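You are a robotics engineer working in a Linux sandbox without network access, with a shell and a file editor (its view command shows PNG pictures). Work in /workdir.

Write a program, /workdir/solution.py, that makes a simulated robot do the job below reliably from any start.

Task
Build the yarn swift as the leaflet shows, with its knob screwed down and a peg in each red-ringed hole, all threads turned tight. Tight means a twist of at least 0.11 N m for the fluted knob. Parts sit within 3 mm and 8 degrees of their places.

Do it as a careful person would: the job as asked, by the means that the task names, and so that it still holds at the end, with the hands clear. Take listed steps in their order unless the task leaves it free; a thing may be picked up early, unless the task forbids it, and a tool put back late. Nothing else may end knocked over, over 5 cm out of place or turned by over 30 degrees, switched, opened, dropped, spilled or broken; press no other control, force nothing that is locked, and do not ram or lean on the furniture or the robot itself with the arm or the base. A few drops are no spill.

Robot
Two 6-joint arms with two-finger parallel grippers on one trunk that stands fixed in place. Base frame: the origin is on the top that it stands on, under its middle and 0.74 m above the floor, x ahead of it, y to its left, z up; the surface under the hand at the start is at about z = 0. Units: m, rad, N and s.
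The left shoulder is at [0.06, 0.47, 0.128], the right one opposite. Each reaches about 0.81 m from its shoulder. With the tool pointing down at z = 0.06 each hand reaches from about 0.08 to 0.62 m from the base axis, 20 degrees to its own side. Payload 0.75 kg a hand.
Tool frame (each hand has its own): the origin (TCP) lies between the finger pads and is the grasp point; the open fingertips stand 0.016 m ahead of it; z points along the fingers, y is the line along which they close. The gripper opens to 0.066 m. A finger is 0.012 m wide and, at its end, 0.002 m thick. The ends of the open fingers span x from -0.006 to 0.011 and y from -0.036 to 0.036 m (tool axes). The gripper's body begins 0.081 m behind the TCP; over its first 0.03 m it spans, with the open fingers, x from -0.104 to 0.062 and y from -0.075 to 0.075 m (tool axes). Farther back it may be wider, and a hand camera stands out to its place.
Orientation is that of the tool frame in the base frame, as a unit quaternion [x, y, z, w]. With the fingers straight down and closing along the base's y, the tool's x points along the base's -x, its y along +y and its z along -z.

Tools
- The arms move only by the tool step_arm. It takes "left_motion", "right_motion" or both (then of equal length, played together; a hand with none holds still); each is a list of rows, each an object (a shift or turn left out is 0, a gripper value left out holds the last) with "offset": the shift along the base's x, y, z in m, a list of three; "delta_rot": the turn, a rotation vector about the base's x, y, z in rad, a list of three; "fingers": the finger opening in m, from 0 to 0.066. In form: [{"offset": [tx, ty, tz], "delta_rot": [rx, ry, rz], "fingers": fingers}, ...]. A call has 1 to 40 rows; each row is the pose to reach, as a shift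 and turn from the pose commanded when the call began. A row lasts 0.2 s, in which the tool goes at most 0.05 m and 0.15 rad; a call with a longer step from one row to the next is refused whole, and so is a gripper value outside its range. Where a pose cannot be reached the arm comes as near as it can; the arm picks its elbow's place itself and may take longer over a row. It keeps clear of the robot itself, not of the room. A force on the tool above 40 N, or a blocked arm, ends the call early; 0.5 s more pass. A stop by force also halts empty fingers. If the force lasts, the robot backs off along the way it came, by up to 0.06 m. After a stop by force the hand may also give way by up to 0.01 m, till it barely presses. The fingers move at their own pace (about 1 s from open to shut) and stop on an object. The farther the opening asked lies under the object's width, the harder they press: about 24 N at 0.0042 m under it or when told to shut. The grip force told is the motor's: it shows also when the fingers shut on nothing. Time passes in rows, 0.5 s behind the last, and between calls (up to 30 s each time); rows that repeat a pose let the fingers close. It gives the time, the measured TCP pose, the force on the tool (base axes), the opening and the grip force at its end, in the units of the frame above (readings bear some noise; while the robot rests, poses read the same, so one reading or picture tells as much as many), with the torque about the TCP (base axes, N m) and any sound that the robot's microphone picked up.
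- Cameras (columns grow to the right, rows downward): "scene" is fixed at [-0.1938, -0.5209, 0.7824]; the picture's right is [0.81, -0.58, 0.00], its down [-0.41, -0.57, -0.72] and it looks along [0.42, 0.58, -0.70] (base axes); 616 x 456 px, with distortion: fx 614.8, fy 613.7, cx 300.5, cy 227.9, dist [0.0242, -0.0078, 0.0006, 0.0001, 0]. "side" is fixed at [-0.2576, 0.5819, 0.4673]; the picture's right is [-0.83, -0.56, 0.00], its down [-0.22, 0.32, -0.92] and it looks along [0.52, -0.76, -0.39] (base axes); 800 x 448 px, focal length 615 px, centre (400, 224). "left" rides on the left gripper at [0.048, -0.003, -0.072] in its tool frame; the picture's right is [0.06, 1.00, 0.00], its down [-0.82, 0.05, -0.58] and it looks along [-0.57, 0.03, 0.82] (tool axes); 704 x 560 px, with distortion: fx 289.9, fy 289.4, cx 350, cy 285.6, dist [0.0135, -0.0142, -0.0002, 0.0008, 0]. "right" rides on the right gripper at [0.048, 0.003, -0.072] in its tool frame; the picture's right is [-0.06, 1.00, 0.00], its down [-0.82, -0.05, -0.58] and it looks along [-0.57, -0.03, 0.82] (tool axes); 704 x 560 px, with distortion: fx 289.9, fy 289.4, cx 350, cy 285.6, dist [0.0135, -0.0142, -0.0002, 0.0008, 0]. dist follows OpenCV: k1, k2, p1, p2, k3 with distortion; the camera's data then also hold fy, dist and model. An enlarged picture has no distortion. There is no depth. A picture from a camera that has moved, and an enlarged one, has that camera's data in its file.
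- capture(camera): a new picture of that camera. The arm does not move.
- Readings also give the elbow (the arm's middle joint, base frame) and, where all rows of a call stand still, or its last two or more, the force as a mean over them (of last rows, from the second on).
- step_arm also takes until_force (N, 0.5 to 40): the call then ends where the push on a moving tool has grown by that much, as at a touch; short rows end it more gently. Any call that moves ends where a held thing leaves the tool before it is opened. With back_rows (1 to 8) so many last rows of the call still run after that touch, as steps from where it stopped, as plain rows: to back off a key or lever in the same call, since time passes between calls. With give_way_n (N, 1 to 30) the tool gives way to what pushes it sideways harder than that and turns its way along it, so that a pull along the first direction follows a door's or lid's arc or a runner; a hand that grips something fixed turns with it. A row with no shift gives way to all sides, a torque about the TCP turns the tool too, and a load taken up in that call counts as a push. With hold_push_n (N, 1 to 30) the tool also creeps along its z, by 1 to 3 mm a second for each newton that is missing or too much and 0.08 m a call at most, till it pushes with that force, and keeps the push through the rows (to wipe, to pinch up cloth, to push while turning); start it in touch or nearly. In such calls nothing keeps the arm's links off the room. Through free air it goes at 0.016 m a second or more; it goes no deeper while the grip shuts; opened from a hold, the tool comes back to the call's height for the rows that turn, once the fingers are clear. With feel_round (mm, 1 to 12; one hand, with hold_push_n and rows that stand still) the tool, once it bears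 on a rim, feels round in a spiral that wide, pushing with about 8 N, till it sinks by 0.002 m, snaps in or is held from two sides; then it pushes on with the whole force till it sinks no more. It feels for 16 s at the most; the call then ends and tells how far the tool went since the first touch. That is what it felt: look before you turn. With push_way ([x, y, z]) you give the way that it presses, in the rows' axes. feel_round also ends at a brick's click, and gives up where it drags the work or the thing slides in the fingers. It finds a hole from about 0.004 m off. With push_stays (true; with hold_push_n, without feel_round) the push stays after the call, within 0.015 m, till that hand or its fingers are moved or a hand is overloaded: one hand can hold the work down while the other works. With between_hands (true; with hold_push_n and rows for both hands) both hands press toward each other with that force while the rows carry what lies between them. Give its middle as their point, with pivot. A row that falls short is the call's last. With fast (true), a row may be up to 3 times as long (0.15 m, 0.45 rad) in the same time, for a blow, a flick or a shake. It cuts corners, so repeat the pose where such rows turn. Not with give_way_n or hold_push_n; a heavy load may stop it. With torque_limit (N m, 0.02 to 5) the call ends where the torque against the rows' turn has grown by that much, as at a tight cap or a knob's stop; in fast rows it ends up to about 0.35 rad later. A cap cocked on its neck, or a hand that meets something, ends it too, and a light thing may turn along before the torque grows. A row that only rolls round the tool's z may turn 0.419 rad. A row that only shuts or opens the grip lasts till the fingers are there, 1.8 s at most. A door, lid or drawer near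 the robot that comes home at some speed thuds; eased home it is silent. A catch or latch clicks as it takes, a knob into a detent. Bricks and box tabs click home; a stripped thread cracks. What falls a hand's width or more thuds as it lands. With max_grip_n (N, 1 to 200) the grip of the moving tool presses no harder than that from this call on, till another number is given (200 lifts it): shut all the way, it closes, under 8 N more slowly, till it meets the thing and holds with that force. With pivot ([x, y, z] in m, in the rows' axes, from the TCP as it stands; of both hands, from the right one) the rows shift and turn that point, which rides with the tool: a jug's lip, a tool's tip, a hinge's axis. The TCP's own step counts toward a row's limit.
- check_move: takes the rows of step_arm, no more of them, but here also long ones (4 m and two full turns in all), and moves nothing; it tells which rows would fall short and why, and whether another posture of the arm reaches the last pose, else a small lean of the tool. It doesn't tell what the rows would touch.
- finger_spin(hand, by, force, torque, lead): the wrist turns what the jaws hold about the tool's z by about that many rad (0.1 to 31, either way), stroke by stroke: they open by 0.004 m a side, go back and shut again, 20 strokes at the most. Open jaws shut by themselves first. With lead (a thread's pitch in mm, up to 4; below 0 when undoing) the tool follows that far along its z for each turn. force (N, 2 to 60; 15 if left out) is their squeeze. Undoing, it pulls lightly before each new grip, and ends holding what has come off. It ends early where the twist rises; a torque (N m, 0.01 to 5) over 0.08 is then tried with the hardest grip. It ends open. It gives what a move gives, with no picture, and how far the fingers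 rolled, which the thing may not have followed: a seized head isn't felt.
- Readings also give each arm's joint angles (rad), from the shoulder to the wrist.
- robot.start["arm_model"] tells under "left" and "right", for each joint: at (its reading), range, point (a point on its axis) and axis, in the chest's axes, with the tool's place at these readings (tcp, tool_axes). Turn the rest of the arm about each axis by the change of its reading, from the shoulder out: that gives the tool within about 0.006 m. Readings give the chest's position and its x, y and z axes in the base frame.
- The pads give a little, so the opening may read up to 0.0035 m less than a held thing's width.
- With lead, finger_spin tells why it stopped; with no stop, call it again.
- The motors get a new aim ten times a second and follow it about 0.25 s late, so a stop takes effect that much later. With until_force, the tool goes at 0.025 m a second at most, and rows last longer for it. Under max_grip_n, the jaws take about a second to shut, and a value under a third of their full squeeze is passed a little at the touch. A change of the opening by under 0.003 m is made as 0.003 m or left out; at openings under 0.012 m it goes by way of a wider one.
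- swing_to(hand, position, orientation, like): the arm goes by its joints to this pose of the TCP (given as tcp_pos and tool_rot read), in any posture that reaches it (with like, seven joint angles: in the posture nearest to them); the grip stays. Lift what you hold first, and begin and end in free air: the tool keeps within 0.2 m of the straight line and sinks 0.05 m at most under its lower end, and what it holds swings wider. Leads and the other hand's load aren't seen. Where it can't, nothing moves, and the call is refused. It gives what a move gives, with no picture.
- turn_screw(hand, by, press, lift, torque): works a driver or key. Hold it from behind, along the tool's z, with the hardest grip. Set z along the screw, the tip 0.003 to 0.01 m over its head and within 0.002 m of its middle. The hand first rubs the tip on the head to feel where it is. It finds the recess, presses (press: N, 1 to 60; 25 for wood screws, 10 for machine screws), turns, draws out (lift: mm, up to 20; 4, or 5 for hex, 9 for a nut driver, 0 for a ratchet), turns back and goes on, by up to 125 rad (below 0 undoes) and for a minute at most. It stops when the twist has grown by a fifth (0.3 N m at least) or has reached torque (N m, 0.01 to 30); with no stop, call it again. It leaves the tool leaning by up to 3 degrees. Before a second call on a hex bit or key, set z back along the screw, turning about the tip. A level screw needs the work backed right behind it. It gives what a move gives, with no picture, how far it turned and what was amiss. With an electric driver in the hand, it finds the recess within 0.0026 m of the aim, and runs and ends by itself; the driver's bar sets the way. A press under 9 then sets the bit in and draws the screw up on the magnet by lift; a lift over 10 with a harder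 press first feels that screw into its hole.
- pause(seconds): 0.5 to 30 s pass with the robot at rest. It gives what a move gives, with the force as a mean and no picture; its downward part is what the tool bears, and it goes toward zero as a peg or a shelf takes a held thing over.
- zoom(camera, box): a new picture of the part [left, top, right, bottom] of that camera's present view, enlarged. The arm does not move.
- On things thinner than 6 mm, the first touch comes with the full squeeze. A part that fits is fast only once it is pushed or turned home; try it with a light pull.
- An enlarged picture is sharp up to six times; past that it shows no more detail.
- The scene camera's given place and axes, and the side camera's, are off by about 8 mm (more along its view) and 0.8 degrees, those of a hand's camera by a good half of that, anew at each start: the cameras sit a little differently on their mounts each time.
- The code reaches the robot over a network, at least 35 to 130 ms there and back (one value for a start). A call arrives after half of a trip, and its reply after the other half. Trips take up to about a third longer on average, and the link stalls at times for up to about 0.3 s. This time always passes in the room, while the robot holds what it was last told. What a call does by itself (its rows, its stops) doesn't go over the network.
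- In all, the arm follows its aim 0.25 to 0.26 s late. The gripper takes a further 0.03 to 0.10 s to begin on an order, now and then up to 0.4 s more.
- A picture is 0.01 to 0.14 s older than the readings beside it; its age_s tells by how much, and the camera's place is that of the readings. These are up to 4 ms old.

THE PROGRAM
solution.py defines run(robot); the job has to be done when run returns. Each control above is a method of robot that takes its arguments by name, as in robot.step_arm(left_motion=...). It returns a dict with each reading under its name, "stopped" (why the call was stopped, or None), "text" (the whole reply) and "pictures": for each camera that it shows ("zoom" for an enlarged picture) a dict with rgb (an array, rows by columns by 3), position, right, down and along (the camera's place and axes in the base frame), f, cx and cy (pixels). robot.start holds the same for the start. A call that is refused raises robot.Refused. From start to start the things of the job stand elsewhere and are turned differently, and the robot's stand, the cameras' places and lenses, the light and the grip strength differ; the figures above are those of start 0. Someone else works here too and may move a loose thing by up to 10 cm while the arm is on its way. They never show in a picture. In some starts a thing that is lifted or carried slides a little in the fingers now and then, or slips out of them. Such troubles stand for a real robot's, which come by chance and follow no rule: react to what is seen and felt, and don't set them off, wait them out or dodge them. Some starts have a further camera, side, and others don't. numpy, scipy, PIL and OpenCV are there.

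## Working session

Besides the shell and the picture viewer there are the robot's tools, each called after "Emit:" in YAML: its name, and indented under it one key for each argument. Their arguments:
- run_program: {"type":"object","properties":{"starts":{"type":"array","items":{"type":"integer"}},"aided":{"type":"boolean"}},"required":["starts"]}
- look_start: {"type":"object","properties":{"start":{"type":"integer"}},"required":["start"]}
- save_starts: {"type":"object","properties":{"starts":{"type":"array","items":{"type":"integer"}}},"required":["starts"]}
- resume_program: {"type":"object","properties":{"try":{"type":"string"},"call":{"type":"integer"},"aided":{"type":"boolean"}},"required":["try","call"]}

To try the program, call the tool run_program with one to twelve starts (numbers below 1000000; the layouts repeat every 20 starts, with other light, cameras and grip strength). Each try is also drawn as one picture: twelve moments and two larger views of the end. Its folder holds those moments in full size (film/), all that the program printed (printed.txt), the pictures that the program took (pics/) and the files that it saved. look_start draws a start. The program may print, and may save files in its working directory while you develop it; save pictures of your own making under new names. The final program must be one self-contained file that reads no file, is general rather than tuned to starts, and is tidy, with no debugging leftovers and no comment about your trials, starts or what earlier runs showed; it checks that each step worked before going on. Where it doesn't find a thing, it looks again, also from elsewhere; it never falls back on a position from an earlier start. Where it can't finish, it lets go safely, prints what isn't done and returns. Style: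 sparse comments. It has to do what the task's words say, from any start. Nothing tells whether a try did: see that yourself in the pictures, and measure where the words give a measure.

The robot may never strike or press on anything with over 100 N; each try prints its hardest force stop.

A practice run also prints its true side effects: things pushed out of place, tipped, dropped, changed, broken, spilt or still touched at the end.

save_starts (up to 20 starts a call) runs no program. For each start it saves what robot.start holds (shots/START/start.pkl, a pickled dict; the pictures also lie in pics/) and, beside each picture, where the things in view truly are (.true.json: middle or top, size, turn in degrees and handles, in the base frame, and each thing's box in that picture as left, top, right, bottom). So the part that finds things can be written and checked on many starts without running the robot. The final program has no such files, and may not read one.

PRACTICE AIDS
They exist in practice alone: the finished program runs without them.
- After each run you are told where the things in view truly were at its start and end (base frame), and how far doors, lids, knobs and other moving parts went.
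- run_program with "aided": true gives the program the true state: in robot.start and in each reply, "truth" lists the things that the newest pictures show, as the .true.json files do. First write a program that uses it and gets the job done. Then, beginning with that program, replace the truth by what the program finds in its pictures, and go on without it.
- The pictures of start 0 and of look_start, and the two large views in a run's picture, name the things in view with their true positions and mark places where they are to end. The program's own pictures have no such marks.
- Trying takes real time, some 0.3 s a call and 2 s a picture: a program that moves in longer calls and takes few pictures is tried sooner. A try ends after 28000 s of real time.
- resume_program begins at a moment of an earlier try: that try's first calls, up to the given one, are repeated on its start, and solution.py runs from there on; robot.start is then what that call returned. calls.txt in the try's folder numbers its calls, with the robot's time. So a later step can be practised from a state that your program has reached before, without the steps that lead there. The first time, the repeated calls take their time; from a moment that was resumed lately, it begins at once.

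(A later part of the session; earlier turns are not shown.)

Emit:
run_program:
  starts: [4000,4002,4004,4006,4008,4010,4012,4013,4014,4016,4017,4019]

```text
start 4000: the program ran to its end; ended at 668 s after 327 calls; force stops 0; side effects: none; picture: runs/069_start4000/film.png
truly, at the start (base frame, m): swift base middle [0.25, 0.0, 0.044], turned -90.0 degrees; thick bearing washer middle [0.247, 0.104, 0.013], turned 97.0 degrees; brown swift arm middle [0.135, 0.0, 0.017], turned -90.0 degrees; pale swift arm middle [0.36, -0.042, 0.017], turned 93.0 degrees; skein peg middle [0.295, -0.23, 0.063], turned -90.0 degrees; skein peg middle [0.295, 0.23, 0.063], turned -90.0 degrees; skein peg middle [0.205, -0.23, 0.063], turned -90.0 degrees; skein peg middle [0.205, 0.23, 0.063], turned -90.0 degrees; fluted knob middle [0.285, -0.157, 0.02], turned 104.0 degrees; swift leaflet middle [0.53, 0.0, 0.133], turned -90.0 degrees; green felt board middle [0.26, 0.0, 0.013], turned -90.0 degrees
truly, at the end (base frame, m): swift base middle [0.25, 0.0, 0.044], turned -90.0 degrees; thick bearing washer middle [0.25, 0.0, 0.047], turned 113.0 degrees; brown swift arm middle [0.25, 0.0, 0.059], turned -108.0 degrees; pale swift arm middle [0.251, 0.0, 0.059], turned -17.0 degrees; skein peg middle [0.213, -0.12, 0.105], turned -60.0 degrees; skein peg middle [0.132, 0.036, 0.107], turned -118.0 degrees; skein peg middle [0.371, -0.037, 0.103], turned -87.0 degrees; skein peg middle [0.288, 0.118, 0.105], turned -90.0 degrees; fluted knob middle [0.25, 0.0, 0.079], turned 110.0 degrees; door lever middle [0.672, 0.711, 0.281], turned to -0.0 degrees (shut 0.0, open 40.0)
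truly, parts that move: door lever turns from 0 (shut) to 40 (open) degrees: -0 at the start, -0 to -0 on the way, -0 at the end
Starting over from here: the knob is not where it was

start 4002: the program ran to its end; ended at 802 s after 414 calls; force stops 0; side effects: none; picture: runs/069_start4002/film.png
truly, at the start (base frame, m): swift base middle [0.35, 0.0, 0.044], turned -90.0 degrees; thick bearing washer middle [0.345, 0.183, 0.013], turned -17.0 degrees; brown swift arm middle [0.235, 0.0, 0.017], turned -90.0 degrees; pale swift arm middle [0.475, 0.0, 0.017], turned -90.0 degrees; skein peg middle [0.395, -0.23, 0.063], turned -90.0 degrees; skein peg middle [0.395, 0.23, 0.063], turned -90.0 degrees; skein peg middle [0.305, -0.23, 0.063], turned -90.0 degrees; skein peg middle [0.305, 0.23, 0.063], turned -90.0 degrees; fluted knob middle [0.39, -0.108, 0.02], turned -112.0 degrees; green felt board middle [0.36, 0.0, 0.013], turned -90.0 degrees; swift leaflet middle [0.63, 0.0, 0.133], turned -90.0 degrees
truly, at the end (base frame, m): swift base middle [0.35, 0.0, 0.044], turned -90.0 degrees; thick bearing washer middle [0.35, 0.0, 0.047], turned 143.0 degrees; brown swift arm middle [0.35, 0.0, 0.059], turned -103.0 degrees; pale swift arm middle [0.35, -0.001, 0.059], turned -14.0 degrees; skein peg middle [0.321, -0.122, 0.105], turned -60.0 degrees; skein peg middle [0.228, 0.029, 0.105], turned -103.0 degrees; skein peg middle [0.471, -0.031, 0.105], turned -92.0 degrees; skein peg middle [0.378, 0.121, 0.105], turned -90.0 degrees; fluted knob middle [0.35, 0.0, 0.079], turned 143.0 degrees
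Starting over from here: the pale bar is not where it was

start 4004: the program ran to its end; ended at 776 s after 389 calls; force stops 0; side effects: none; picture: runs/069_start4004/film.png
truly, at the start (base frame, m): swift base middle [0.325, 0.074, 0.044], turned -88.0 degrees; thick bearing washer middle [0.255, 0.188, 0.013], turned 165.0 degrees; brown swift arm middle [0.236, -0.251, 0.008], turned 175.0 degrees; pale swift arm middle [0.242, -0.056, 0.017], turned -3.0 degrees; skein peg middle [0.292, -0.171, 0.063], turned -90.0 degrees; skein peg middle [0.291, 0.289, 0.063], turned -90.0 degrees; skein peg middle [0.202, -0.172, 0.063], turned -90.0 degrees; skein peg middle [0.201, 0.288, 0.063], turned -90.0 degrees; fluted knob middle [0.244, -0.132, 0.02], turned 98.0 degrees; green felt board middle [0.257, 0.059, 0.013], turned -90.0 degrees; swift leaflet middle [0.53, 0.05, 0.133], turned -90.0 degrees
truly, at the end (base frame, m): swift base middle [0.287, 0.075, 0.044], turned -88.0 degrees; thick bearing washer middle [0.287, 0.075, 0.047], turned 149.0 degrees; brown swift arm middle [0.287, 0.075, 0.059], turned -150.0 degrees; pale swift arm middle [0.287, 0.075, 0.059], turned -60.0 degrees; skein peg middle [0.179, 0.013, 0.105], turned -61.0 degrees; skein peg middle [0.224, 0.182, 0.107], turned -106.0 degrees; skein peg middle [0.349, -0.034, 0.103], turned -89.0 degrees; skein peg middle [0.395, 0.136, 0.105], turned -91.0 degrees; fluted knob middle [0.287, 0.075, 0.079], turned -51.0 degrees

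start 4006: the program ran to its end; ended at 748 s after 368 calls; force stops 0; side effects: none; picture: runs/069_start4006/film.png
truly, at the start (base frame, m): swift base middle [0.3, 0.05, 0.044], turned -90.0 degrees; thick bearing washer middle [0.349, 0.221, 0.013], turned 142.0 degrees; brown swift arm middle [0.144, 0.007, 0.017], turned -70.0 degrees; pale swift arm middle [0.425, 0.05, 0.017], turned -90.0 degrees; skein peg middle [0.345, -0.18, 0.063], turned -90.0 degrees; skein peg middle [0.345, 0.28, 0.063], turned -90.0 degrees; skein peg middle [0.255, -0.18, 0.063], turned -90.0 degrees; skein peg middle [0.255, 0.28, 0.063], turned -90.0 degrees; fluted knob middle [0.374, -0.079, 0.02], turned 12.0 degrees; green felt board middle [0.31, 0.05, 0.013], turned -90.0 degrees; swift leaflet middle [0.581, 0.047, 0.133], turned -90.0 degrees
truly, at the end (base frame, m): swift base middle [0.297, 0.053, 0.044], turned -93.0 degrees; thick bearing washer middle [0.296, 0.053, 0.047], turned -56.0 degrees; brown swift arm middle [0.297, 0.053, 0.059], turned -109.0 degrees; pale swift arm middle [0.297, 0.053, 0.059], turned -19.0 degrees; skein peg middle [0.256, -0.066, 0.105], turned -75.0 degrees; skein peg middle [0.337, 0.171, 0.105], turned -105.0 degrees; skein peg middle [0.416, 0.013, 0.103], turned -94.0 degrees; skein peg middle [0.18, 0.092, 0.107], turned -120.0 degrees; fluted knob middle [0.297, 0.053, 0.079], turned 80.0 degrees
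Starting over from here: stopped in row 8 (left hand): the held thing left the tool; the commanded pose is now the measured one
Starting over from here: stopped in row 6 (left hand): the held thing left the tool; the commanded pose is now the measured one

start 4008: the program ran to its end; ended at 733 s after 346 calls; force stops 0; side effects: none; picture: runs/069_start4008/film.png
truly, at the start (base frame, m): swift base middle [0.246, 0.028, 0.044], turned 104.0 degrees; thick bearing washer middle [0.248, 0.26, 0.013], turned -105.0 degrees; brown swift arm middle [0.135, 0.05, 0.017], turned -90.0 degrees; pale swift arm middle [0.375, 0.05, 0.017], turned -90.0 degrees; skein peg middle [0.295, -0.18, 0.063], turned -90.0 degrees; skein peg middle [0.295, 0.28, 0.063], turned -90.0 degrees; skein peg middle [0.205, -0.18, 0.063], turned -90.0 degrees; skein peg middle [0.205, 0.28, 0.063], turned -90.0 degrees; fluted knob middle [0.25, -0.1, 0.02], turned -90.0 degrees; swift leaflet middle [0.53, 0.05, 0.133], turned -90.0 degrees; green felt board middle [0.26, 0.05, 0.013], turned -90.0 degrees
truly, at the end (base frame, m): swift base middle [0.246, 0.027, 0.044], turned 104.0 degrees; thick bearing washer middle [0.247, 0.028, 0.047], turned 14.0 degrees; brown swift arm middle [0.246, 0.028, 0.059], turned -119.0 degrees; pale swift arm middle [0.246, 0.028, 0.059], turned -29.0 degrees; skein peg middle [0.185, -0.081, 0.105], turned -61.0 degrees; skein peg middle [0.136, 0.089, 0.103], turned -136.0 degrees; skein peg middle [0.355, -0.032, 0.107], turned -91.0 degrees; skein peg middle [0.308, 0.137, 0.105], turned -91.0 degrees; fluted knob middle [0.246, 0.027, 0.079], turned -144.0 degrees

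start 4010: the program ran to its end; ended at 764 s after 398 calls; force stops 0; side effects: none; picture: runs/069_start4010/film.png
truly, at the start (base frame, m): swift base middle [0.3, -0.05, 0.044], turned -90.0 degrees; thick bearing washer middle [0.351, 0.05, 0.013], turned 85.0 degrees; brown swift arm middle [0.132, -0.043, 0.014], turned -84.0 degrees; pale swift arm middle [0.425, -0.05, 0.017], turned -90.0 degrees; skein peg middle [0.345, -0.28, 0.063], turned -90.0 degrees; skein peg middle [0.345, 0.18, 0.063], turned -90.0 degrees; skein peg middle [0.255, -0.28, 0.063], turned -90.0 degrees; skein peg middle [0.255, 0.18, 0.063], turned -90.0 degrees; fluted knob middle [0.316, -0.172, 0.02], turned -80.0 degrees; door lever middle [0.722, 0.662, 0.281], turned to -0.0 degrees (shut 0.0, open 40.0); green felt board middle [0.31, -0.05, 0.013], turned -90.0 degrees
truly, at the end (base frame, m): swift base middle [0.3, -0.051, 0.044], turned -90.0 degrees; thick bearing washer middle [0.299, -0.051, 0.047], turned 96.0 degrees; brown swift arm middle [0.299, -0.051, 0.059], turned -106.0 degrees; pale swift arm middle [0.299, -0.051, 0.059], turned 164.0 degrees; skein peg middle [0.265, -0.172, 0.105], turned -61.0 degrees; skein peg middle [0.334, 0.069, 0.105], turned -137.0 degrees; skein peg middle [0.419, -0.086, 0.105], turned -84.0 degrees; skein peg middle [0.179, -0.017, 0.105], turned -90.0 degrees; fluted knob middle [0.3, -0.051, 0.079], turned -7.0 degrees
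truly, parts that move: door lever turns from 0 (shut) to 40 (open) degrees: -0 at the start, -0 to -0 on the way, -0 at the end
Starting over from here: the peg does not go in

start 4012: the program ran to its end; ended at 749 s after 386 calls; force stops 0; side effects: none; picture: runs/069_start4012/film.png
truly, at the start (base frame, m): swift base middle [0.367, 0.08, 0.044], turned 90.0 degrees; thick bearing washer middle [0.465, 0.276, 0.013], turned 17.0 degrees; brown swift arm middle [0.18, 0.18, 0.016], turned -69.0 degrees; pale swift arm middle [0.469, 0.052, 0.017], turned -89.0 degrees; skein peg middle [0.393, -0.179, 0.063], turned -89.0 degrees; skein peg middle [0.384, 0.28, 0.063], turned -89.0 degrees; skein peg middle [0.303, -0.181, 0.063], turned -89.0 degrees; skein peg middle [0.294, 0.279, 0.063], turned -89.0 degrees; fluted knob middle [0.411, -0.116, 0.02], turned 8.0 degrees; green felt board middle [0.354, 0.05, 0.013], turned -89.0 degrees; swift leaflet middle [0.63, 0.05, 0.133], turned -90.0 degrees
truly, at the end (base frame, m): swift base middle [0.362, 0.08, 0.044], turned 86.0 degrees; thick bearing washer middle [0.362, 0.08, 0.047], turned -10.0 degrees; brown swift arm middle [0.362, 0.08, 0.059], turned -108.0 degrees; pale swift arm middle [0.362, 0.08, 0.059], turned -18.0 degrees; skein peg middle [0.323, -0.039, 0.105], turned -59.0 degrees; skein peg middle [0.244, 0.119, 0.107], turned -124.0 degrees; skein peg middle [0.482, 0.041, 0.103], turned -90.0 degrees; skein peg middle [0.401, 0.199, 0.105], turned -89.0 degrees; fluted knob middle [0.362, 0.08, 0.079], turned 81.0 degrees
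Starting over from here: stopped in row 6 (left hand): the held thing left the tool; the commanded pose is now the measured one

start 4013: the program ran to its end; ended at 795 s after 384 calls; force stops 0; side effects: none; picture: runs/069_start4013/film.png
truly, at the start (base frame, m): swift base middle [0.346, -0.023, 0.044], turned 8.0 degrees; thick bearing washer middle [0.412, 0.146, 0.013], turned -151.0 degrees; brown swift arm middle [0.235, 0.0, 0.017], turned -90.0 degrees; pale swift arm middle [0.475, 0.0, 0.017], turned -90.0 degrees; skein peg middle [0.395, -0.23, 0.063], turned -90.0 degrees; skein peg middle [0.395, 0.23, 0.063], turned -90.0 degrees; skein peg middle [0.305, -0.23, 0.063], turned -90.0 degrees; skein peg middle [0.305, 0.23, 0.063], turned -90.0 degrees; fluted knob middle [0.359, -0.145, 0.02], turned 158.0 degrees; green felt board middle [0.36, 0.0, 0.013], turned -90.0 degrees; swift leaflet middle [0.63, -0.02, 0.133], turned -90.0 degrees
truly, at the end (base frame, m): swift base middle [0.346, -0.023, 0.044], turned 7.0 degrees; thick bearing washer middle [0.346, -0.022, 0.047], turned -175.0 degrees; brown swift arm middle [0.346, -0.023, 0.059], turned -48.0 degrees; pale swift arm middle [0.345, -0.023, 0.059], turned -138.0 degrees; skein peg middle [0.253, -0.108, 0.103], turned -75.0 degrees; skein peg middle [0.262, 0.07, 0.105], turned -119.0 degrees; skein peg middle [0.429, -0.116, 0.105], turned -90.0 degrees; skein peg middle [0.437, 0.061, 0.107], turned -89.0 degrees; fluted knob middle [0.346, -0.023, 0.079], turned 69.0 degrees

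start 4014: the program ran to its end; ended at 732 s after 372 calls; force stops 0; side effects: none; picture: runs/069_start4014/film.png
truly, at the start (base frame, m): swift base middle [0.35, 0.05, 0.044], turned -90.0 degrees; thick bearing washer middle [0.392, 0.22, 0.013], turned 70.0 degrees; brown swift arm middle [0.223, 0.308, 0.017], turned -82.0 degrees; pale swift arm middle [0.476, 0.004, 0.017], turned -90.0 degrees; skein peg middle [0.395, -0.18, 0.063], turned -90.0 degrees; skein peg middle [0.395, 0.28, 0.063], turned -90.0 degrees; skein peg middle [0.305, -0.18, 0.063], turned -90.0 degrees; skein peg middle [0.305, 0.28, 0.063], turned -90.0 degrees; fluted knob middle [0.39, -0.071, 0.02], turned 40.0 degrees; green felt board middle [0.36, 0.05, 0.013], turned -90.0 degrees; swift leaflet middle [0.63, 0.05, 0.133], turned -90.0 degrees
truly, at the end (base frame, m): swift base middle [0.349, 0.051, 0.044], turned -91.0 degrees; thick bearing washer middle [0.348, 0.051, 0.047], turned 142.0 degrees; brown swift arm middle [0.349, 0.051, 0.059], turned -106.0 degrees; pale swift arm middle [0.348, 0.051, 0.059], turned -16.0 degrees; skein peg middle [0.228, 0.086, 0.105], turned -60.0 degrees; skein peg middle [0.384, 0.17, 0.105], turned -105.0 degrees; skein peg middle [0.313, -0.069, 0.105], turned -75.0 degrees; skein peg middle [0.468, 0.016, 0.105], turned -105.0 degrees; fluted knob middle [0.349, 0.051, 0.079], turned -62.0 degrees

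start 4016: the program ran to its end; ended at 766 s after 355 calls; force stops 0; side effects: none; picture: runs/069_start4016/film.png
truly, at the start (base frame, m): swift base middle [0.361, -0.042, 0.044], turned -74.0 degrees; thick bearing washer middle [0.284, 0.082, 0.013], turned -122.0 degrees; brown swift arm middle [0.133, -0.104, 0.016], turned -73.0 degrees; pale swift arm middle [0.4, 0.269, 0.017], turned 91.0 degrees; skein peg middle [0.344, -0.177, 0.063], turned -89.0 degrees; skein peg middle [0.336, 0.282, 0.063], turned -89.0 degrees; skein peg middle [0.254, -0.179, 0.063], turned -89.0 degrees; skein peg middle [0.246, 0.281, 0.063], turned -89.0 degrees; fluted knob middle [0.421, -0.168, 0.02], turned -57.0 degrees; door lever middle [0.722, 0.762, 0.281], turned to -0.0 degrees (shut 0.0, open 40.0)
truly, at the end (base frame, m): swift base middle [0.343, -0.027, 0.044], turned -74.0 degrees; thick bearing washer middle [0.343, -0.028, 0.047], turned -142.0 degrees; brown swift arm middle [0.343, -0.028, 0.059], turned -137.0 degrees; pale swift arm middle [0.343, -0.028, 0.059], turned -46.0 degrees; skein peg middle [0.43, -0.117, 0.105], turned -89.0 degrees; skein peg middle [0.256, 0.063, 0.105], turned -120.0 degrees; skein peg middle [0.252, -0.114, 0.105], turned -120.0 degrees; skein peg middle [0.434, 0.058, 0.105], turned -90.0 degrees; fluted knob middle [0.343, -0.027, 0.079], turned -61.0 degrees
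truly, parts that move: door lever turns from 0 (shut) to 40 (open) degrees: -0 at the start, -0 to -0 on the way, -0 at the end

start 4017: the program ran to its end; ended at 774 s after 378 calls; force stops 0; side effects: none; picture: runs/069_start4017/film.png
truly, at the start (base frame, m): swift base middle [0.296, 0.056, 0.044], turned -90.0 degrees; thick bearing washer middle [0.317, 0.162, 0.013], turned 22.0 degrees; brown swift arm middle [0.138, 0.139, 0.017], turned -74.0 degrees; pale swift arm middle [0.421, 0.057, 0.017], turned -90.0 degrees; skein peg middle [0.343, -0.174, 0.063], turned -90.0 degrees; skein peg middle [0.34, 0.286, 0.063], turned -90.0 degrees; skein peg middle [0.253, -0.174, 0.063], turned -90.0 degrees; skein peg middle [0.25, 0.286, 0.063], turned -90.0 degrees; fluted knob middle [0.297, -0.094, 0.02], turned -90.0 degrees; green felt board middle [0.306, 0.056, 0.013], turned -90.0 degrees; swift leaflet middle [0.582, 0.061, 0.133], turned -90.0 degrees
truly, at the end (base frame, m): swift base middle [0.294, 0.058, 0.044], turned -92.0 degrees; thick bearing washer middle [0.293, 0.058, 0.047], turned 43.0 degrees; brown swift arm middle [0.294, 0.058, 0.059], turned -65.0 degrees; pale swift arm middle [0.294, 0.058, 0.059], turned 24.0 degrees; skein peg middle [0.347, -0.055, 0.105], turned -76.0 degrees; skein peg middle [0.407, 0.109, 0.105], turned -104.0 degrees; skein peg middle [0.179, 0.007, 0.105], turned -74.0 degrees; skein peg middle [0.241, 0.171, 0.105], turned -105.0 degrees; fluted knob middle [0.294, 0.058, 0.079], turned -68.0 degrees

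start 4019: the program ran to its end; ended at 948 s after 472 calls; force stops 0; side effects: none; picture: runs/069_start4019/film.png
truly, at the start (base frame, m): swift base middle [0.3, 0.0, 0.044], turned -90.0 degrees; thick bearing washer middle [0.422, 0.224, 0.013], turned 161.0 degrees; brown swift arm middle [0.15, -0.1, 0.017], turned -79.0 degrees; pale swift arm middle [0.425, 0.0, 0.017], turned -90.0 degrees; skein peg middle [0.345, -0.23, 0.063], turned -90.0 degrees; skein peg middle [0.345, 0.23, 0.063], turned -90.0 degrees; skein peg middle [0.255, -0.23, 0.063], turned -90.0 degrees; skein peg middle [0.255, 0.23, 0.063], turned -90.0 degrees; fluted knob middle [0.448, -0.223, 0.02], turned -91.0 degrees; green felt board middle [0.31, 0.0, 0.013], turned -90.0 degrees; swift leaflet middle [0.582, -0.047, 0.133], turned -90.0 degrees
truly, at the end (base frame, m): swift base middle [0.299, -0.001, 0.044], turned -91.0 degrees; thick bearing washer middle [0.298, -0.001, 0.047], turned 92.0 degrees; brown swift arm middle [0.299, -0.001, 0.059], turned -104.0 degrees; pale swift arm middle [0.299, -0.001, 0.059], turned -14.0 degrees; skein peg middle [0.268, -0.122, 0.105], turned -75.0 degrees; skein peg middle [0.33, 0.12, 0.105], turned -104.0 degrees; skein peg middle [0.421, -0.032, 0.103], turned -91.0 degrees; skein peg middle [0.179, 0.029, 0.107], turned -106.0 degrees; fluted knob middle [0.299, -0.001, 0.079], turned 110.0 degrees
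```

View /workdir/runs/069_start4006/film.png

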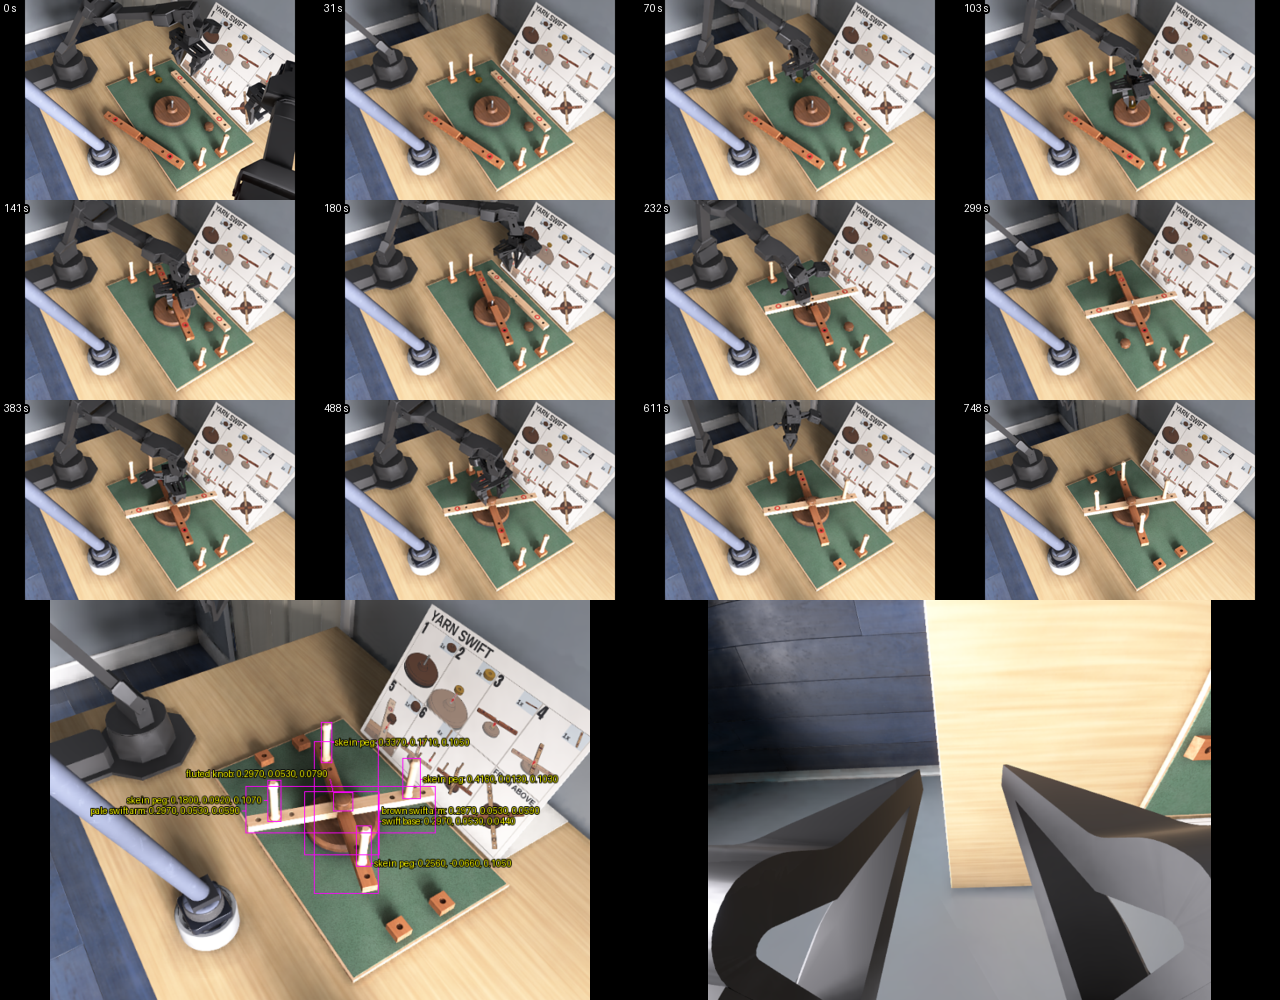

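```bash
cd /workdir/runs; for s in 4006 4012; do echo $s; grep -n -i "left the tool" 069_start$s/calls.txt | cut -c1-200; done; head -5 069_start4006/calls.txt | cut -c1-200; ls 069_start4006 069_start4006/pics | head -30
```

```text
4006
4012
1 0.3 s capture
2 1.0 s zoom
3 11.8 s step_arm
4 12.6 s swing_to
5 15.9 s step_arm
069_start4006:
calls.txt
film
film.png
pics
printed.txt
solution.py

069_start4006/pics:
000_left.json
000_left.png
000_right.json
000_right.png
000_scene.json
000_scene.png
000_side.json
000_side.png
001_scene.json
001_scene.png
002_zoom.json
002_zoom.png
010_left.json
010_left.png
012_left.json
012_left.png
018_right.json
018_right.png
020_right.json
020_right.png
025_left.json
```

Emit:
run_program:
  starts: [4001,4003,4005,4007,4009,4011,4015,4018,4024,4033,4036,4034]

```text
start 4001: the program ran to its end; ended at 1062 s after 541 calls; force stops 0; side effects: none; picture: runs/070_start4001/film.png
truly, at the start (base frame, m): swift base middle [0.35, 0.05, 0.044], turned -90.0 degrees; thick bearing washer middle [0.367, 0.236, 0.013], turned 152.0 degrees; brown swift arm middle [0.206, 0.037, 0.017], turned -102.0 degrees; pale swift arm middle [0.475, 0.05, 0.017], turned -90.0 degrees; skein peg middle [0.395, -0.18, 0.063], turned -90.0 degrees; skein peg middle [0.395, 0.28, 0.063], turned -90.0 degrees; skein peg middle [0.305, -0.18, 0.063], turned -90.0 degrees; skein peg middle [0.305, 0.28, 0.063], turned -90.0 degrees; fluted knob middle [0.411, -0.11, 0.02], turned 135.0 degrees; green felt board middle [0.36, 0.05, 0.013], turned -90.0 degrees; swift leaflet middle [0.63, 0.05, 0.133], turned -90.0 degrees
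truly, at the end (base frame, m): swift base middle [0.349, 0.051, 0.044], turned -91.0 degrees; thick bearing washer middle [0.348, 0.051, 0.047], turned -14.0 degrees; brown swift arm middle [0.349, 0.051, 0.059], turned -92.0 degrees; pale swift arm middle [0.349, 0.051, 0.059], turned -2.0 degrees; skein peg middle [0.344, -0.074, 0.105], turned -81.0 degrees; skein peg middle [0.354, 0.175, 0.105], turned -104.0 degrees; skein peg middle [0.225, 0.055, 0.107], turned -55.0 degrees; skein peg middle [0.475, 0.047, 0.103], turned -82.0 degrees; fluted knob middle [0.349, 0.051, 0.079], turned -174.0 degrees

start 4003: the program ran to its end; ended at 800 s after 389 calls; force stops 0; side effects: none; picture: runs/070_start4003/film.png
truly, at the start (base frame, m): swift base middle [0.342, 0.068, 0.044], turned -90.0 degrees; thick bearing washer middle [0.372, 0.255, 0.013], turned -96.0 degrees; brown swift arm middle [0.184, -0.056, 0.017], turned -79.0 degrees; pale swift arm middle [0.467, 0.069, 0.017], turned -90.0 degrees; skein peg middle [0.387, -0.162, 0.063], turned -90.0 degrees; skein peg middle [0.386, 0.298, 0.063], turned -90.0 degrees; skein peg middle [0.297, -0.162, 0.063], turned -90.0 degrees; skein peg middle [0.296, 0.298, 0.063], turned -90.0 degrees; fluted knob middle [0.379, -0.112, 0.02], turned 172.0 degrees; green felt board middle [0.352, 0.068, 0.013], turned -90.0 degrees; swift leaflet middle [0.63, 0.05, 0.133], turned -90.0 degrees
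truly, at the end (base frame, m): swift base middle [0.342, 0.069, 0.044], turned -90.0 degrees; thick bearing washer middle [0.343, 0.07, 0.047], turned 98.0 degrees; brown swift arm middle [0.342, 0.069, 0.059], turned -107.0 degrees; pale swift arm middle [0.342, 0.069, 0.059], turned -16.0 degrees; skein peg middle [0.306, -0.051, 0.105], turned -75.0 degrees; skein peg middle [0.223, 0.104, 0.105], turned -120.0 degrees; skein peg middle [0.462, 0.034, 0.105], turned -91.0 degrees; skein peg middle [0.378, 0.189, 0.105], turned -90.0 degrees; fluted knob middle [0.342, 0.069, 0.079], turned -155.0 degrees

start 4005: the program ran to its end; ended at 930 s after 472 calls; force stops 0; side effects: none; picture: runs/070_start4005/film.png
truly, at the start (base frame, m): swift base middle [0.35, 0.05, 0.044], turned -90.0 degrees; thick bearing washer middle [0.394, 0.221, 0.013], turned 37.0 degrees; brown swift arm middle [0.248, 0.244, 0.017], turned -89.0 degrees; pale swift arm middle [0.475, 0.05, 0.017], turned -90.0 degrees; skein peg middle [0.395, -0.18, 0.063], turned -90.0 degrees; skein peg middle [0.395, 0.28, 0.063], turned -90.0 degrees; skein peg middle [0.305, -0.18, 0.063], turned -90.0 degrees; skein peg middle [0.305, 0.28, 0.063], turned -90.0 degrees; fluted knob middle [0.378, -0.118, 0.02], turned -70.0 degrees; green felt board middle [0.36, 0.05, 0.013], turned -90.0 degrees; swift leaflet middle [0.63, 0.05, 0.133], turned -90.0 degrees
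truly, at the end (base frame, m): swift base middle [0.347, 0.054, 0.044], turned -91.0 degrees; thick bearing washer middle [0.346, 0.054, 0.047], turned -111.0 degrees; brown swift arm middle [0.347, 0.054, 0.059], turned -106.0 degrees; pale swift arm middle [0.347, 0.053, 0.059], turned -15.0 degrees; skein peg middle [0.313, -0.067, 0.105], turned -61.0 degrees; skein peg middle [0.468, 0.019, 0.103], turned -103.0 degrees; skein peg middle [0.227, 0.086, 0.107], turned -60.0 degrees; skein peg middle [0.381, 0.174, 0.105], turned -105.0 degrees; fluted knob middle [0.347, 0.054, 0.079], turned -42.0 degrees

start 4007: the program ran to its end; ended at 896 s after 471 calls; force stops 0; side effects: none; picture: runs/070_start4007/film.png
truly, at the start (base frame, m): swift base middle [0.35, 0.05, 0.044], turned -90.0 degrees; thick bearing washer middle [0.368, 0.216, 0.013], turned -143.0 degrees; brown swift arm middle [0.219, -0.117, 0.017], turned 89.0 degrees; pale swift arm middle [0.474, -0.093, 0.017], turned -95.0 degrees; skein peg middle [0.395, -0.18, 0.063], turned -90.0 degrees; skein peg middle [0.395, 0.28, 0.063], turned -90.0 degrees; skein peg middle [0.305, -0.18, 0.063], turned -90.0 degrees; skein peg middle [0.305, 0.28, 0.063], turned -90.0 degrees; fluted knob middle [0.407, -0.075, 0.02], turned 100.0 degrees; green felt board middle [0.36, 0.05, 0.013], turned -90.0 degrees; swift leaflet middle [0.63, 0.05, 0.133], turned -90.0 degrees
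truly, at the end (base frame, m): swift base middle [0.35, 0.051, 0.044], turned -91.0 degrees; thick bearing washer middle [0.349, 0.052, 0.047], turned -142.0 degrees; brown swift arm middle [0.349, 0.051, 0.059], turned -122.0 degrees; pale swift arm middle [0.349, 0.051, 0.059], turned -32.0 degrees; skein peg middle [0.282, -0.055, 0.105], turned -75.0 degrees; skein peg middle [0.416, 0.157, 0.105], turned -104.0 degrees; skein peg middle [0.455, -0.015, 0.105], turned -92.0 degrees; skein peg middle [0.243, 0.117, 0.105], turned -117.0 degrees; fluted knob middle [0.35, 0.051, 0.079], turned 159.0 degrees

start 4009: the program ran to its end; ended at 711 s after 342 calls; force stops 0; side effects: none; picture: runs/070_start4009/film.png
truly, at the start (base frame, m): swift base middle [0.35, 0.05, 0.044], turned -90.0 degrees; thick bearing washer middle [0.41, 0.155, 0.013], turned -174.0 degrees; brown swift arm middle [0.204, -0.019, 0.017], turned 93.0 degrees; pale swift arm middle [0.475, 0.05, 0.017], turned -90.0 degrees; skein peg middle [0.395, -0.18, 0.063], turned -90.0 degrees; skein peg middle [0.395, 0.28, 0.063], turned -90.0 degrees; skein peg middle [0.305, -0.18, 0.063], turned -90.0 degrees; skein peg middle [0.305, 0.28, 0.063], turned -90.0 degrees; fluted knob middle [0.414, -0.079, 0.02], turned 161.0 degrees; green felt board middle [0.36, 0.05, 0.013], turned -90.0 degrees; swift leaflet middle [0.635, 0.058, 0.133], turned -90.0 degrees
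truly, at the end (base frame, m): swift base middle [0.349, 0.051, 0.044], turned -90.0 degrees; thick bearing washer middle [0.349, 0.052, 0.047], turned -158.0 degrees; brown swift arm middle [0.349, 0.051, 0.059], turned 90.0 degrees; pale swift arm middle [0.348, 0.051, 0.059], turned -1.0 degrees; skein peg middle [0.349, -0.074, 0.105], turned -90.0 degrees; skein peg middle [0.473, 0.05, 0.105], turned -105.0 degrees; skein peg middle [0.224, 0.053, 0.105], turned -60.0 degrees; skein peg middle [0.349, 0.176, 0.105], turned -99.0 degrees; fluted knob middle [0.349, 0.051, 0.079], turned -143.0 degrees

start 4011: the program ran to its end; ended at 780 s after 411 calls; force stops 0; side effects: none; picture: runs/070_start4011/film.png
truly, at the start (base frame, m): swift base middle [0.35, -0.05, 0.044], turned -90.0 degrees; thick bearing washer middle [0.409, 0.063, 0.013], turned 101.0 degrees; brown swift arm middle [0.249, 0.259, 0.015], turned 94.0 degrees; pale swift arm middle [0.475, -0.05, 0.017], turned -90.0 degrees; skein peg middle [0.395, -0.28, 0.063], turned -90.0 degrees; skein peg middle [0.395, 0.18, 0.063], turned -90.0 degrees; skein peg middle [0.305, -0.28, 0.063], turned -90.0 degrees; skein peg middle [0.305, 0.18, 0.063], turned -90.0 degrees; fluted knob middle [0.468, -0.263, 0.02], turned -67.0 degrees; green felt board middle [0.36, -0.05, 0.013], turned -90.0 degrees; swift leaflet middle [0.632, -0.067, 0.133], turned -90.0 degrees
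truly, at the end (base frame, m): swift base middle [0.349, -0.051, 0.044], turned -89.0 degrees; thick bearing washer middle [0.349, -0.052, 0.047], turned 83.0 degrees; brown swift arm middle [0.349, -0.052, 0.059], turned 105.0 degrees; pale swift arm middle [0.349, -0.052, 0.059], turned -166.0 degrees; skein peg middle [0.381, -0.173, 0.105], turned -75.0 degrees; skein peg middle [0.227, -0.082, 0.105], turned -99.0 degrees; skein peg middle [0.47, -0.022, 0.105], turned -91.0 degrees; skein peg middle [0.317, 0.069, 0.105], turned -104.0 degrees; fluted knob middle [0.349, -0.051, 0.079], turned -20.0 degrees
Starting over from here: stopped in row 5 (left hand): the held thing left the tool; the commanded pose is now the measured one

start 4015: the program ran to its end; ended at 784 s after 377 calls; force stops 0; side effects: none; picture: runs/070_start4015/film.png
truly, at the start (base frame, m): swift base middle [0.352, 0.122, 0.044], turned -99.0 degrees; thick bearing washer middle [0.453, 0.252, 0.013], turned -26.0 degrees; brown swift arm middle [0.197, 0.166, 0.017], turned 78.0 degrees; pale swift arm middle [0.472, 0.044, 0.017], turned 90.0 degrees; skein peg middle [0.39, -0.128, 0.063], turned -88.0 degrees; skein peg middle [0.375, 0.332, 0.063], turned -88.0 degrees; skein peg middle [0.3, -0.131, 0.063], turned -88.0 degrees; skein peg middle [0.285, 0.329, 0.063], turned -88.0 degrees; fluted knob middle [0.397, -0.054, 0.02], turned -9.0 degrees; green felt board middle [0.348, 0.101, 0.013], turned -88.0 degrees; swift leaflet middle [0.63, 0.05, 0.133], turned -90.0 degrees
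truly, at the end (base frame, m): swift base middle [0.352, 0.122, 0.044], turned -99.0 degrees; thick bearing washer middle [0.352, 0.122, 0.047], turned 24.0 degrees; brown swift arm middle [0.352, 0.123, 0.059], turned 91.0 degrees; pale swift arm middle [0.352, 0.123, 0.059], turned -179.0 degrees; skein peg middle [0.353, -0.002, 0.105], turned -76.0 degrees; skein peg middle [0.351, 0.248, 0.105], turned -76.0 degrees; skein peg middle [0.227, 0.12, 0.105], turned -74.0 degrees; skein peg middle [0.477, 0.126, 0.105], turned -104.0 degrees; fluted knob middle [0.352, 0.122, 0.079], turned 80.0 degrees

start 4018: the program ran to its end; ended at 713 s after 341 calls; force stops 0; side effects: none; picture: runs/070_start4018/film.png
truly, at the start (base frame, m): swift base middle [0.292, 0.053, 0.044], turned -92.0 degrees; thick bearing washer middle [0.298, 0.243, 0.013], turned 38.0 degrees; brown swift arm middle [0.17, 0.032, 0.017], turned 84.0 degrees; pale swift arm middle [0.423, 0.106, 0.017], turned -99.0 degrees; skein peg middle [0.33, -0.178, 0.063], turned -92.0 degrees; skein peg middle [0.343, 0.281, 0.063], turned -92.0 degrees; skein peg middle [0.241, -0.176, 0.063], turned -92.0 degrees; skein peg middle [0.253, 0.284, 0.063], turned -92.0 degrees; fluted knob middle [0.405, -0.16, 0.02], turned 99.0 degrees; green felt board middle [0.302, 0.053, 0.013], turned -92.0 degrees; swift leaflet middle [0.58, 0.05, 0.133], turned -90.0 degrees
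truly, at the end (base frame, m): swift base middle [0.291, 0.053, 0.044], turned -92.0 degrees; thick bearing washer middle [0.29, 0.053, 0.047], turned 38.0 degrees; brown swift arm middle [0.292, 0.053, 0.059], turned 91.0 degrees; pale swift arm middle [0.292, 0.053, 0.059], turned 1.0 degrees; skein peg middle [0.294, -0.072, 0.105], turned -75.0 degrees; skein peg middle [0.417, 0.056, 0.103], turned -104.0 degrees; skein peg middle [0.168, 0.051, 0.107], turned -75.0 degrees; skein peg middle [0.289, 0.179, 0.105], turned -100.0 degrees; fluted knob middle [0.291, 0.053, 0.079], turned 155.0 degrees

start 4024: the program ran to its end; ended at 975 s after 481 calls; force stops 0; side effects: none; picture: runs/070_start4024/film.png
truly, at the start (base frame, m): swift base middle [0.325, 0.074, 0.044], turned -88.0 degrees; thick bearing washer middle [0.254, 0.188, 0.013], turned 165.0 degrees; brown swift arm middle [0.236, -0.251, 0.008], turned 175.0 degrees; pale swift arm middle [0.242, -0.056, 0.017], turned -3.0 degrees; skein peg middle [0.292, -0.171, 0.063], turned -90.0 degrees; skein peg middle [0.291, 0.289, 0.063], turned -90.0 degrees; skein peg middle [0.202, -0.171, 0.063], turned -90.0 degrees; skein peg middle [0.201, 0.289, 0.063], turned -90.0 degrees; fluted knob middle [0.244, -0.132, 0.02], turned 98.0 degrees; green felt board middle [0.257, 0.059, 0.013], turned -90.0 degrees; swift leaflet middle [0.53, 0.05, 0.133], turned -90.0 degrees
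truly, at the end (base frame, m): swift base middle [0.285, 0.074, 0.044], turned -90.0 degrees; thick bearing washer middle [0.284, 0.074, 0.047], turned 152.0 degrees; brown swift arm middle [0.284, 0.074, 0.059], turned -32.0 degrees; pale swift arm middle [0.285, 0.074, 0.059], turned 58.0 degrees; skein peg middle [0.22, -0.033, 0.105], turned -75.0 degrees; skein peg middle [0.351, 0.179, 0.105], turned -105.0 degrees; skein peg middle [0.391, 0.007, 0.105], turned -89.0 degrees; skein peg middle [0.178, 0.139, 0.105], turned -121.0 degrees; fluted knob middle [0.285, 0.074, 0.079], turned 114.0 degrees

start 4033: the program ran to its end; ended at 812 s after 400 calls; force stops 0; side effects: none; picture: runs/070_start4033/film.png
truly, at the start (base frame, m): swift base middle [0.346, -0.023, 0.044], turned 8.0 degrees; thick bearing washer middle [0.412, 0.146, 0.013], turned -151.0 degrees; brown swift arm middle [0.235, 0.0, 0.017], turned -90.0 degrees; pale swift arm middle [0.475, 0.0, 0.017], turned -90.0 degrees; skein peg middle [0.395, -0.23, 0.063], turned -90.0 degrees; skein peg middle [0.395, 0.23, 0.063], turned -90.0 degrees; skein peg middle [0.305, -0.23, 0.063], turned -90.0 degrees; skein peg middle [0.305, 0.23, 0.063], turned -90.0 degrees; fluted knob middle [0.359, -0.145, 0.02], turned 158.0 degrees; green felt board middle [0.36, 0.0, 0.013], turned -90.0 degrees; swift leaflet middle [0.63, -0.02, 0.133], turned -90.0 degrees
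truly, at the end (base frame, m): swift base middle [0.346, -0.024, 0.044], turned 8.0 degrees; thick bearing washer middle [0.345, -0.023, 0.047], turned -134.0 degrees; brown swift arm middle [0.346, -0.024, 0.059], turned -62.0 degrees; pale swift arm middle [0.346, -0.024, 0.059], turned -153.0 degrees; skein peg middle [0.404, -0.134, 0.105], turned -96.0 degrees; skein peg middle [0.287, 0.086, 0.105], turned -116.0 degrees; skein peg middle [0.234, -0.08, 0.105], turned -55.0 degrees; skein peg middle [0.457, 0.032, 0.104], turned -94.0 degrees; fluted knob middle [0.346, -0.024, 0.079], turned -127.0 degrees

start 4036: the program ran to its end; ended at 836 s after 396 calls; force stops 0; side effects: none; picture: runs/070_start4036/film.png
truly, at the start (base frame, m): swift base middle [0.361, -0.042, 0.044], turned -74.0 degrees; thick bearing washer middle [0.285, 0.082, 0.013], turned -122.0 degrees; brown swift arm middle [0.133, -0.104, 0.016], turned -73.0 degrees; pale swift arm middle [0.4, 0.269, 0.017], turned 91.0 degrees; skein peg middle [0.344, -0.178, 0.063], turned -89.0 degrees; skein peg middle [0.336, 0.282, 0.063], turned -89.0 degrees; skein peg middle [0.254, -0.179, 0.063], turned -89.0 degrees; skein peg middle [0.246, 0.281, 0.063], turned -89.0 degrees; fluted knob middle [0.421, -0.168, 0.02], turned -57.0 degrees; green felt board middle [0.305, 0.052, 0.013], turned -89.0 degrees; swift leaflet middle [0.58, 0.05, 0.133], turned -90.0 degrees
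truly, at the end (base frame, m): swift base middle [0.342, -0.026, 0.044], turned -74.0 degrees; thick bearing washer middle [0.343, -0.026, 0.047], turned -127.0 degrees; brown swift arm middle [0.342, -0.025, 0.059], turned -134.0 degrees; pale swift arm middle [0.342, -0.025, 0.059], turned -44.0 degrees; skein peg middle [0.432, -0.112, 0.107], turned -90.0 degrees; skein peg middle [0.252, 0.062, 0.103], turned -120.0 degrees; skein peg middle [0.256, -0.116, 0.105], turned -150.0 degrees; skein peg middle [0.428, 0.065, 0.105], turned -90.0 degrees; fluted knob middle [0.342, -0.026, 0.079], turned 96.0 degrees

start 4034: the program ran to its end; ended at 728 s after 363 calls; force stops 0; side effects: none; picture: runs/070_start4034/film.png
truly, at the start (base frame, m): swift base middle [0.35, 0.05, 0.044], turned -90.0 degrees; thick bearing washer middle [0.392, 0.22, 0.013], turned 70.0 degrees; brown swift arm middle [0.223, 0.308, 0.017], turned -83.0 degrees; pale swift arm middle [0.476, 0.004, 0.017], turned -90.0 degrees; skein peg middle [0.395, -0.18, 0.063], turned -90.0 degrees; skein peg middle [0.395, 0.28, 0.063], turned -90.0 degrees; skein peg middle [0.305, -0.18, 0.063], turned -90.0 degrees; skein peg middle [0.305, 0.28, 0.063], turned -90.0 degrees; fluted knob middle [0.39, -0.071, 0.02], turned 40.0 degrees; green felt board middle [0.36, 0.05, 0.013], turned -90.0 degrees; swift leaflet middle [0.63, 0.05, 0.133], turned -90.0 degrees
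truly, at the end (base frame, m): swift base middle [0.348, 0.051, 0.044], turned -91.0 degrees; thick bearing washer middle [0.348, 0.051, 0.047], turned 142.0 degrees; brown swift arm middle [0.348, 0.051, 0.059], turned -105.0 degrees; pale swift arm middle [0.348, 0.051, 0.059], turned -14.0 degrees; skein peg middle [0.227, 0.082, 0.105], turned -61.0 degrees; skein peg middle [0.381, 0.172, 0.105], turned -104.0 degrees; skein peg middle [0.314, -0.069, 0.105], turned -74.0 degrees; skein peg middle [0.469, 0.021, 0.105], turned -104.0 degrees; fluted knob middle [0.348, 0.051, 0.079], turned 157.0 degrees
```

```bash
cd /workdir; cmp solution.py runs/070_start4034/solution.py && cmp solution.py runs/069_start4000/solution.py && echo same; grep -nE "open\(|sys\.path|import (os|sys|pickle|json)|truth" solution.py; cat runs/069_*/printed.txt runs/070_*/printed.txt | cut -c1-90 | sort | uniq -c
```

```text
same
      1 Starting over from here: stopped in row 5 (left hand): the held thing left the tool; the c
      2 Starting over from here: stopped in row 6 (left hand): the held thing left the tool; the c
      1 Starting over from here: stopped in row 8 (left hand): the held thing left the tool; the c
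      1 Starting over from here: the knob is not where it was
      1 Starting over from here: the pale bar is not where it was
      1 Starting over from here: the peg does not go in
```

View /workdir/runs/070_start4011/film.png

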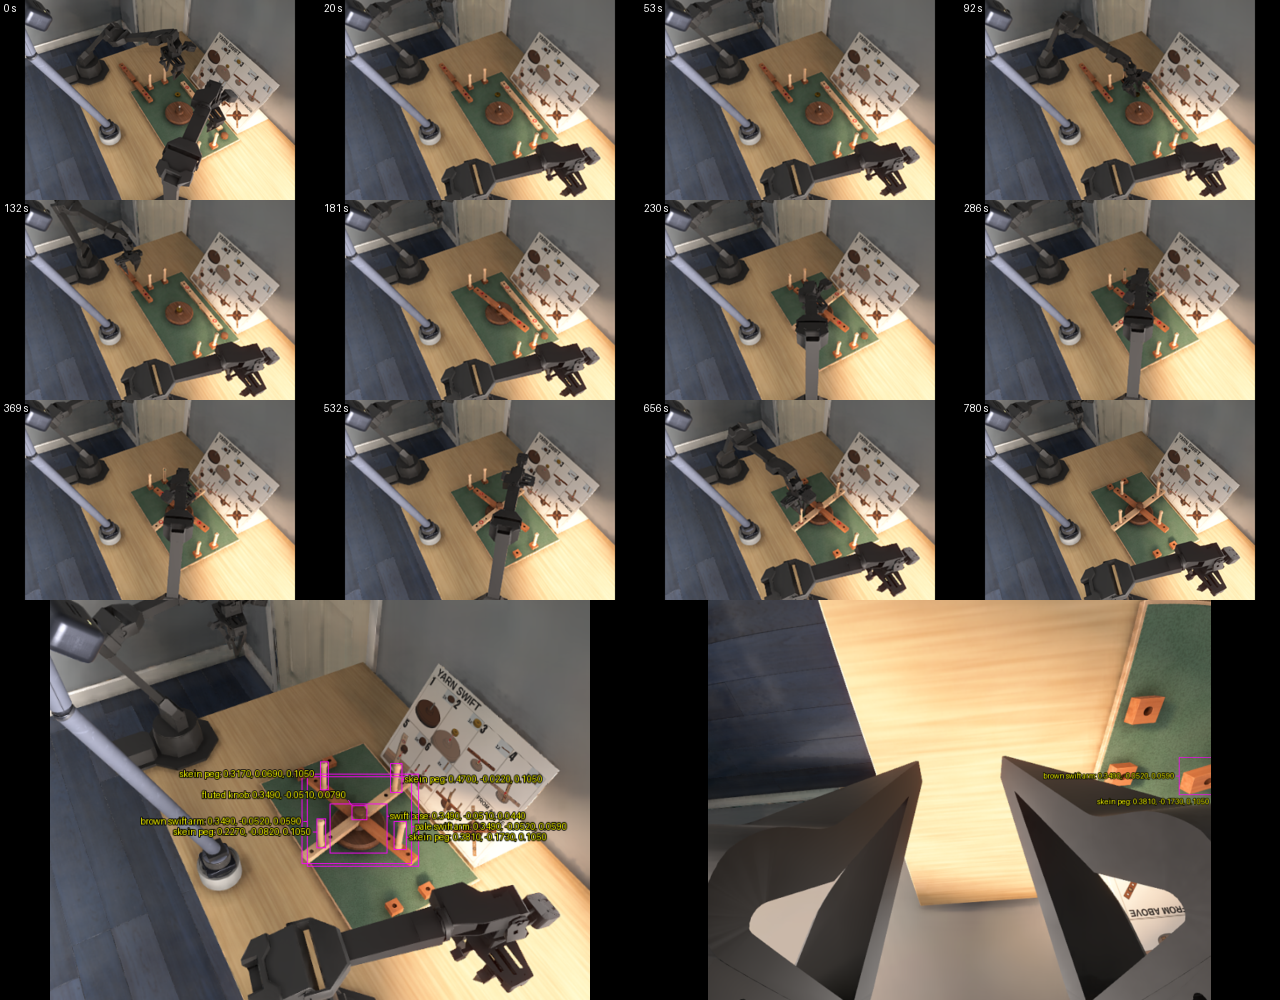

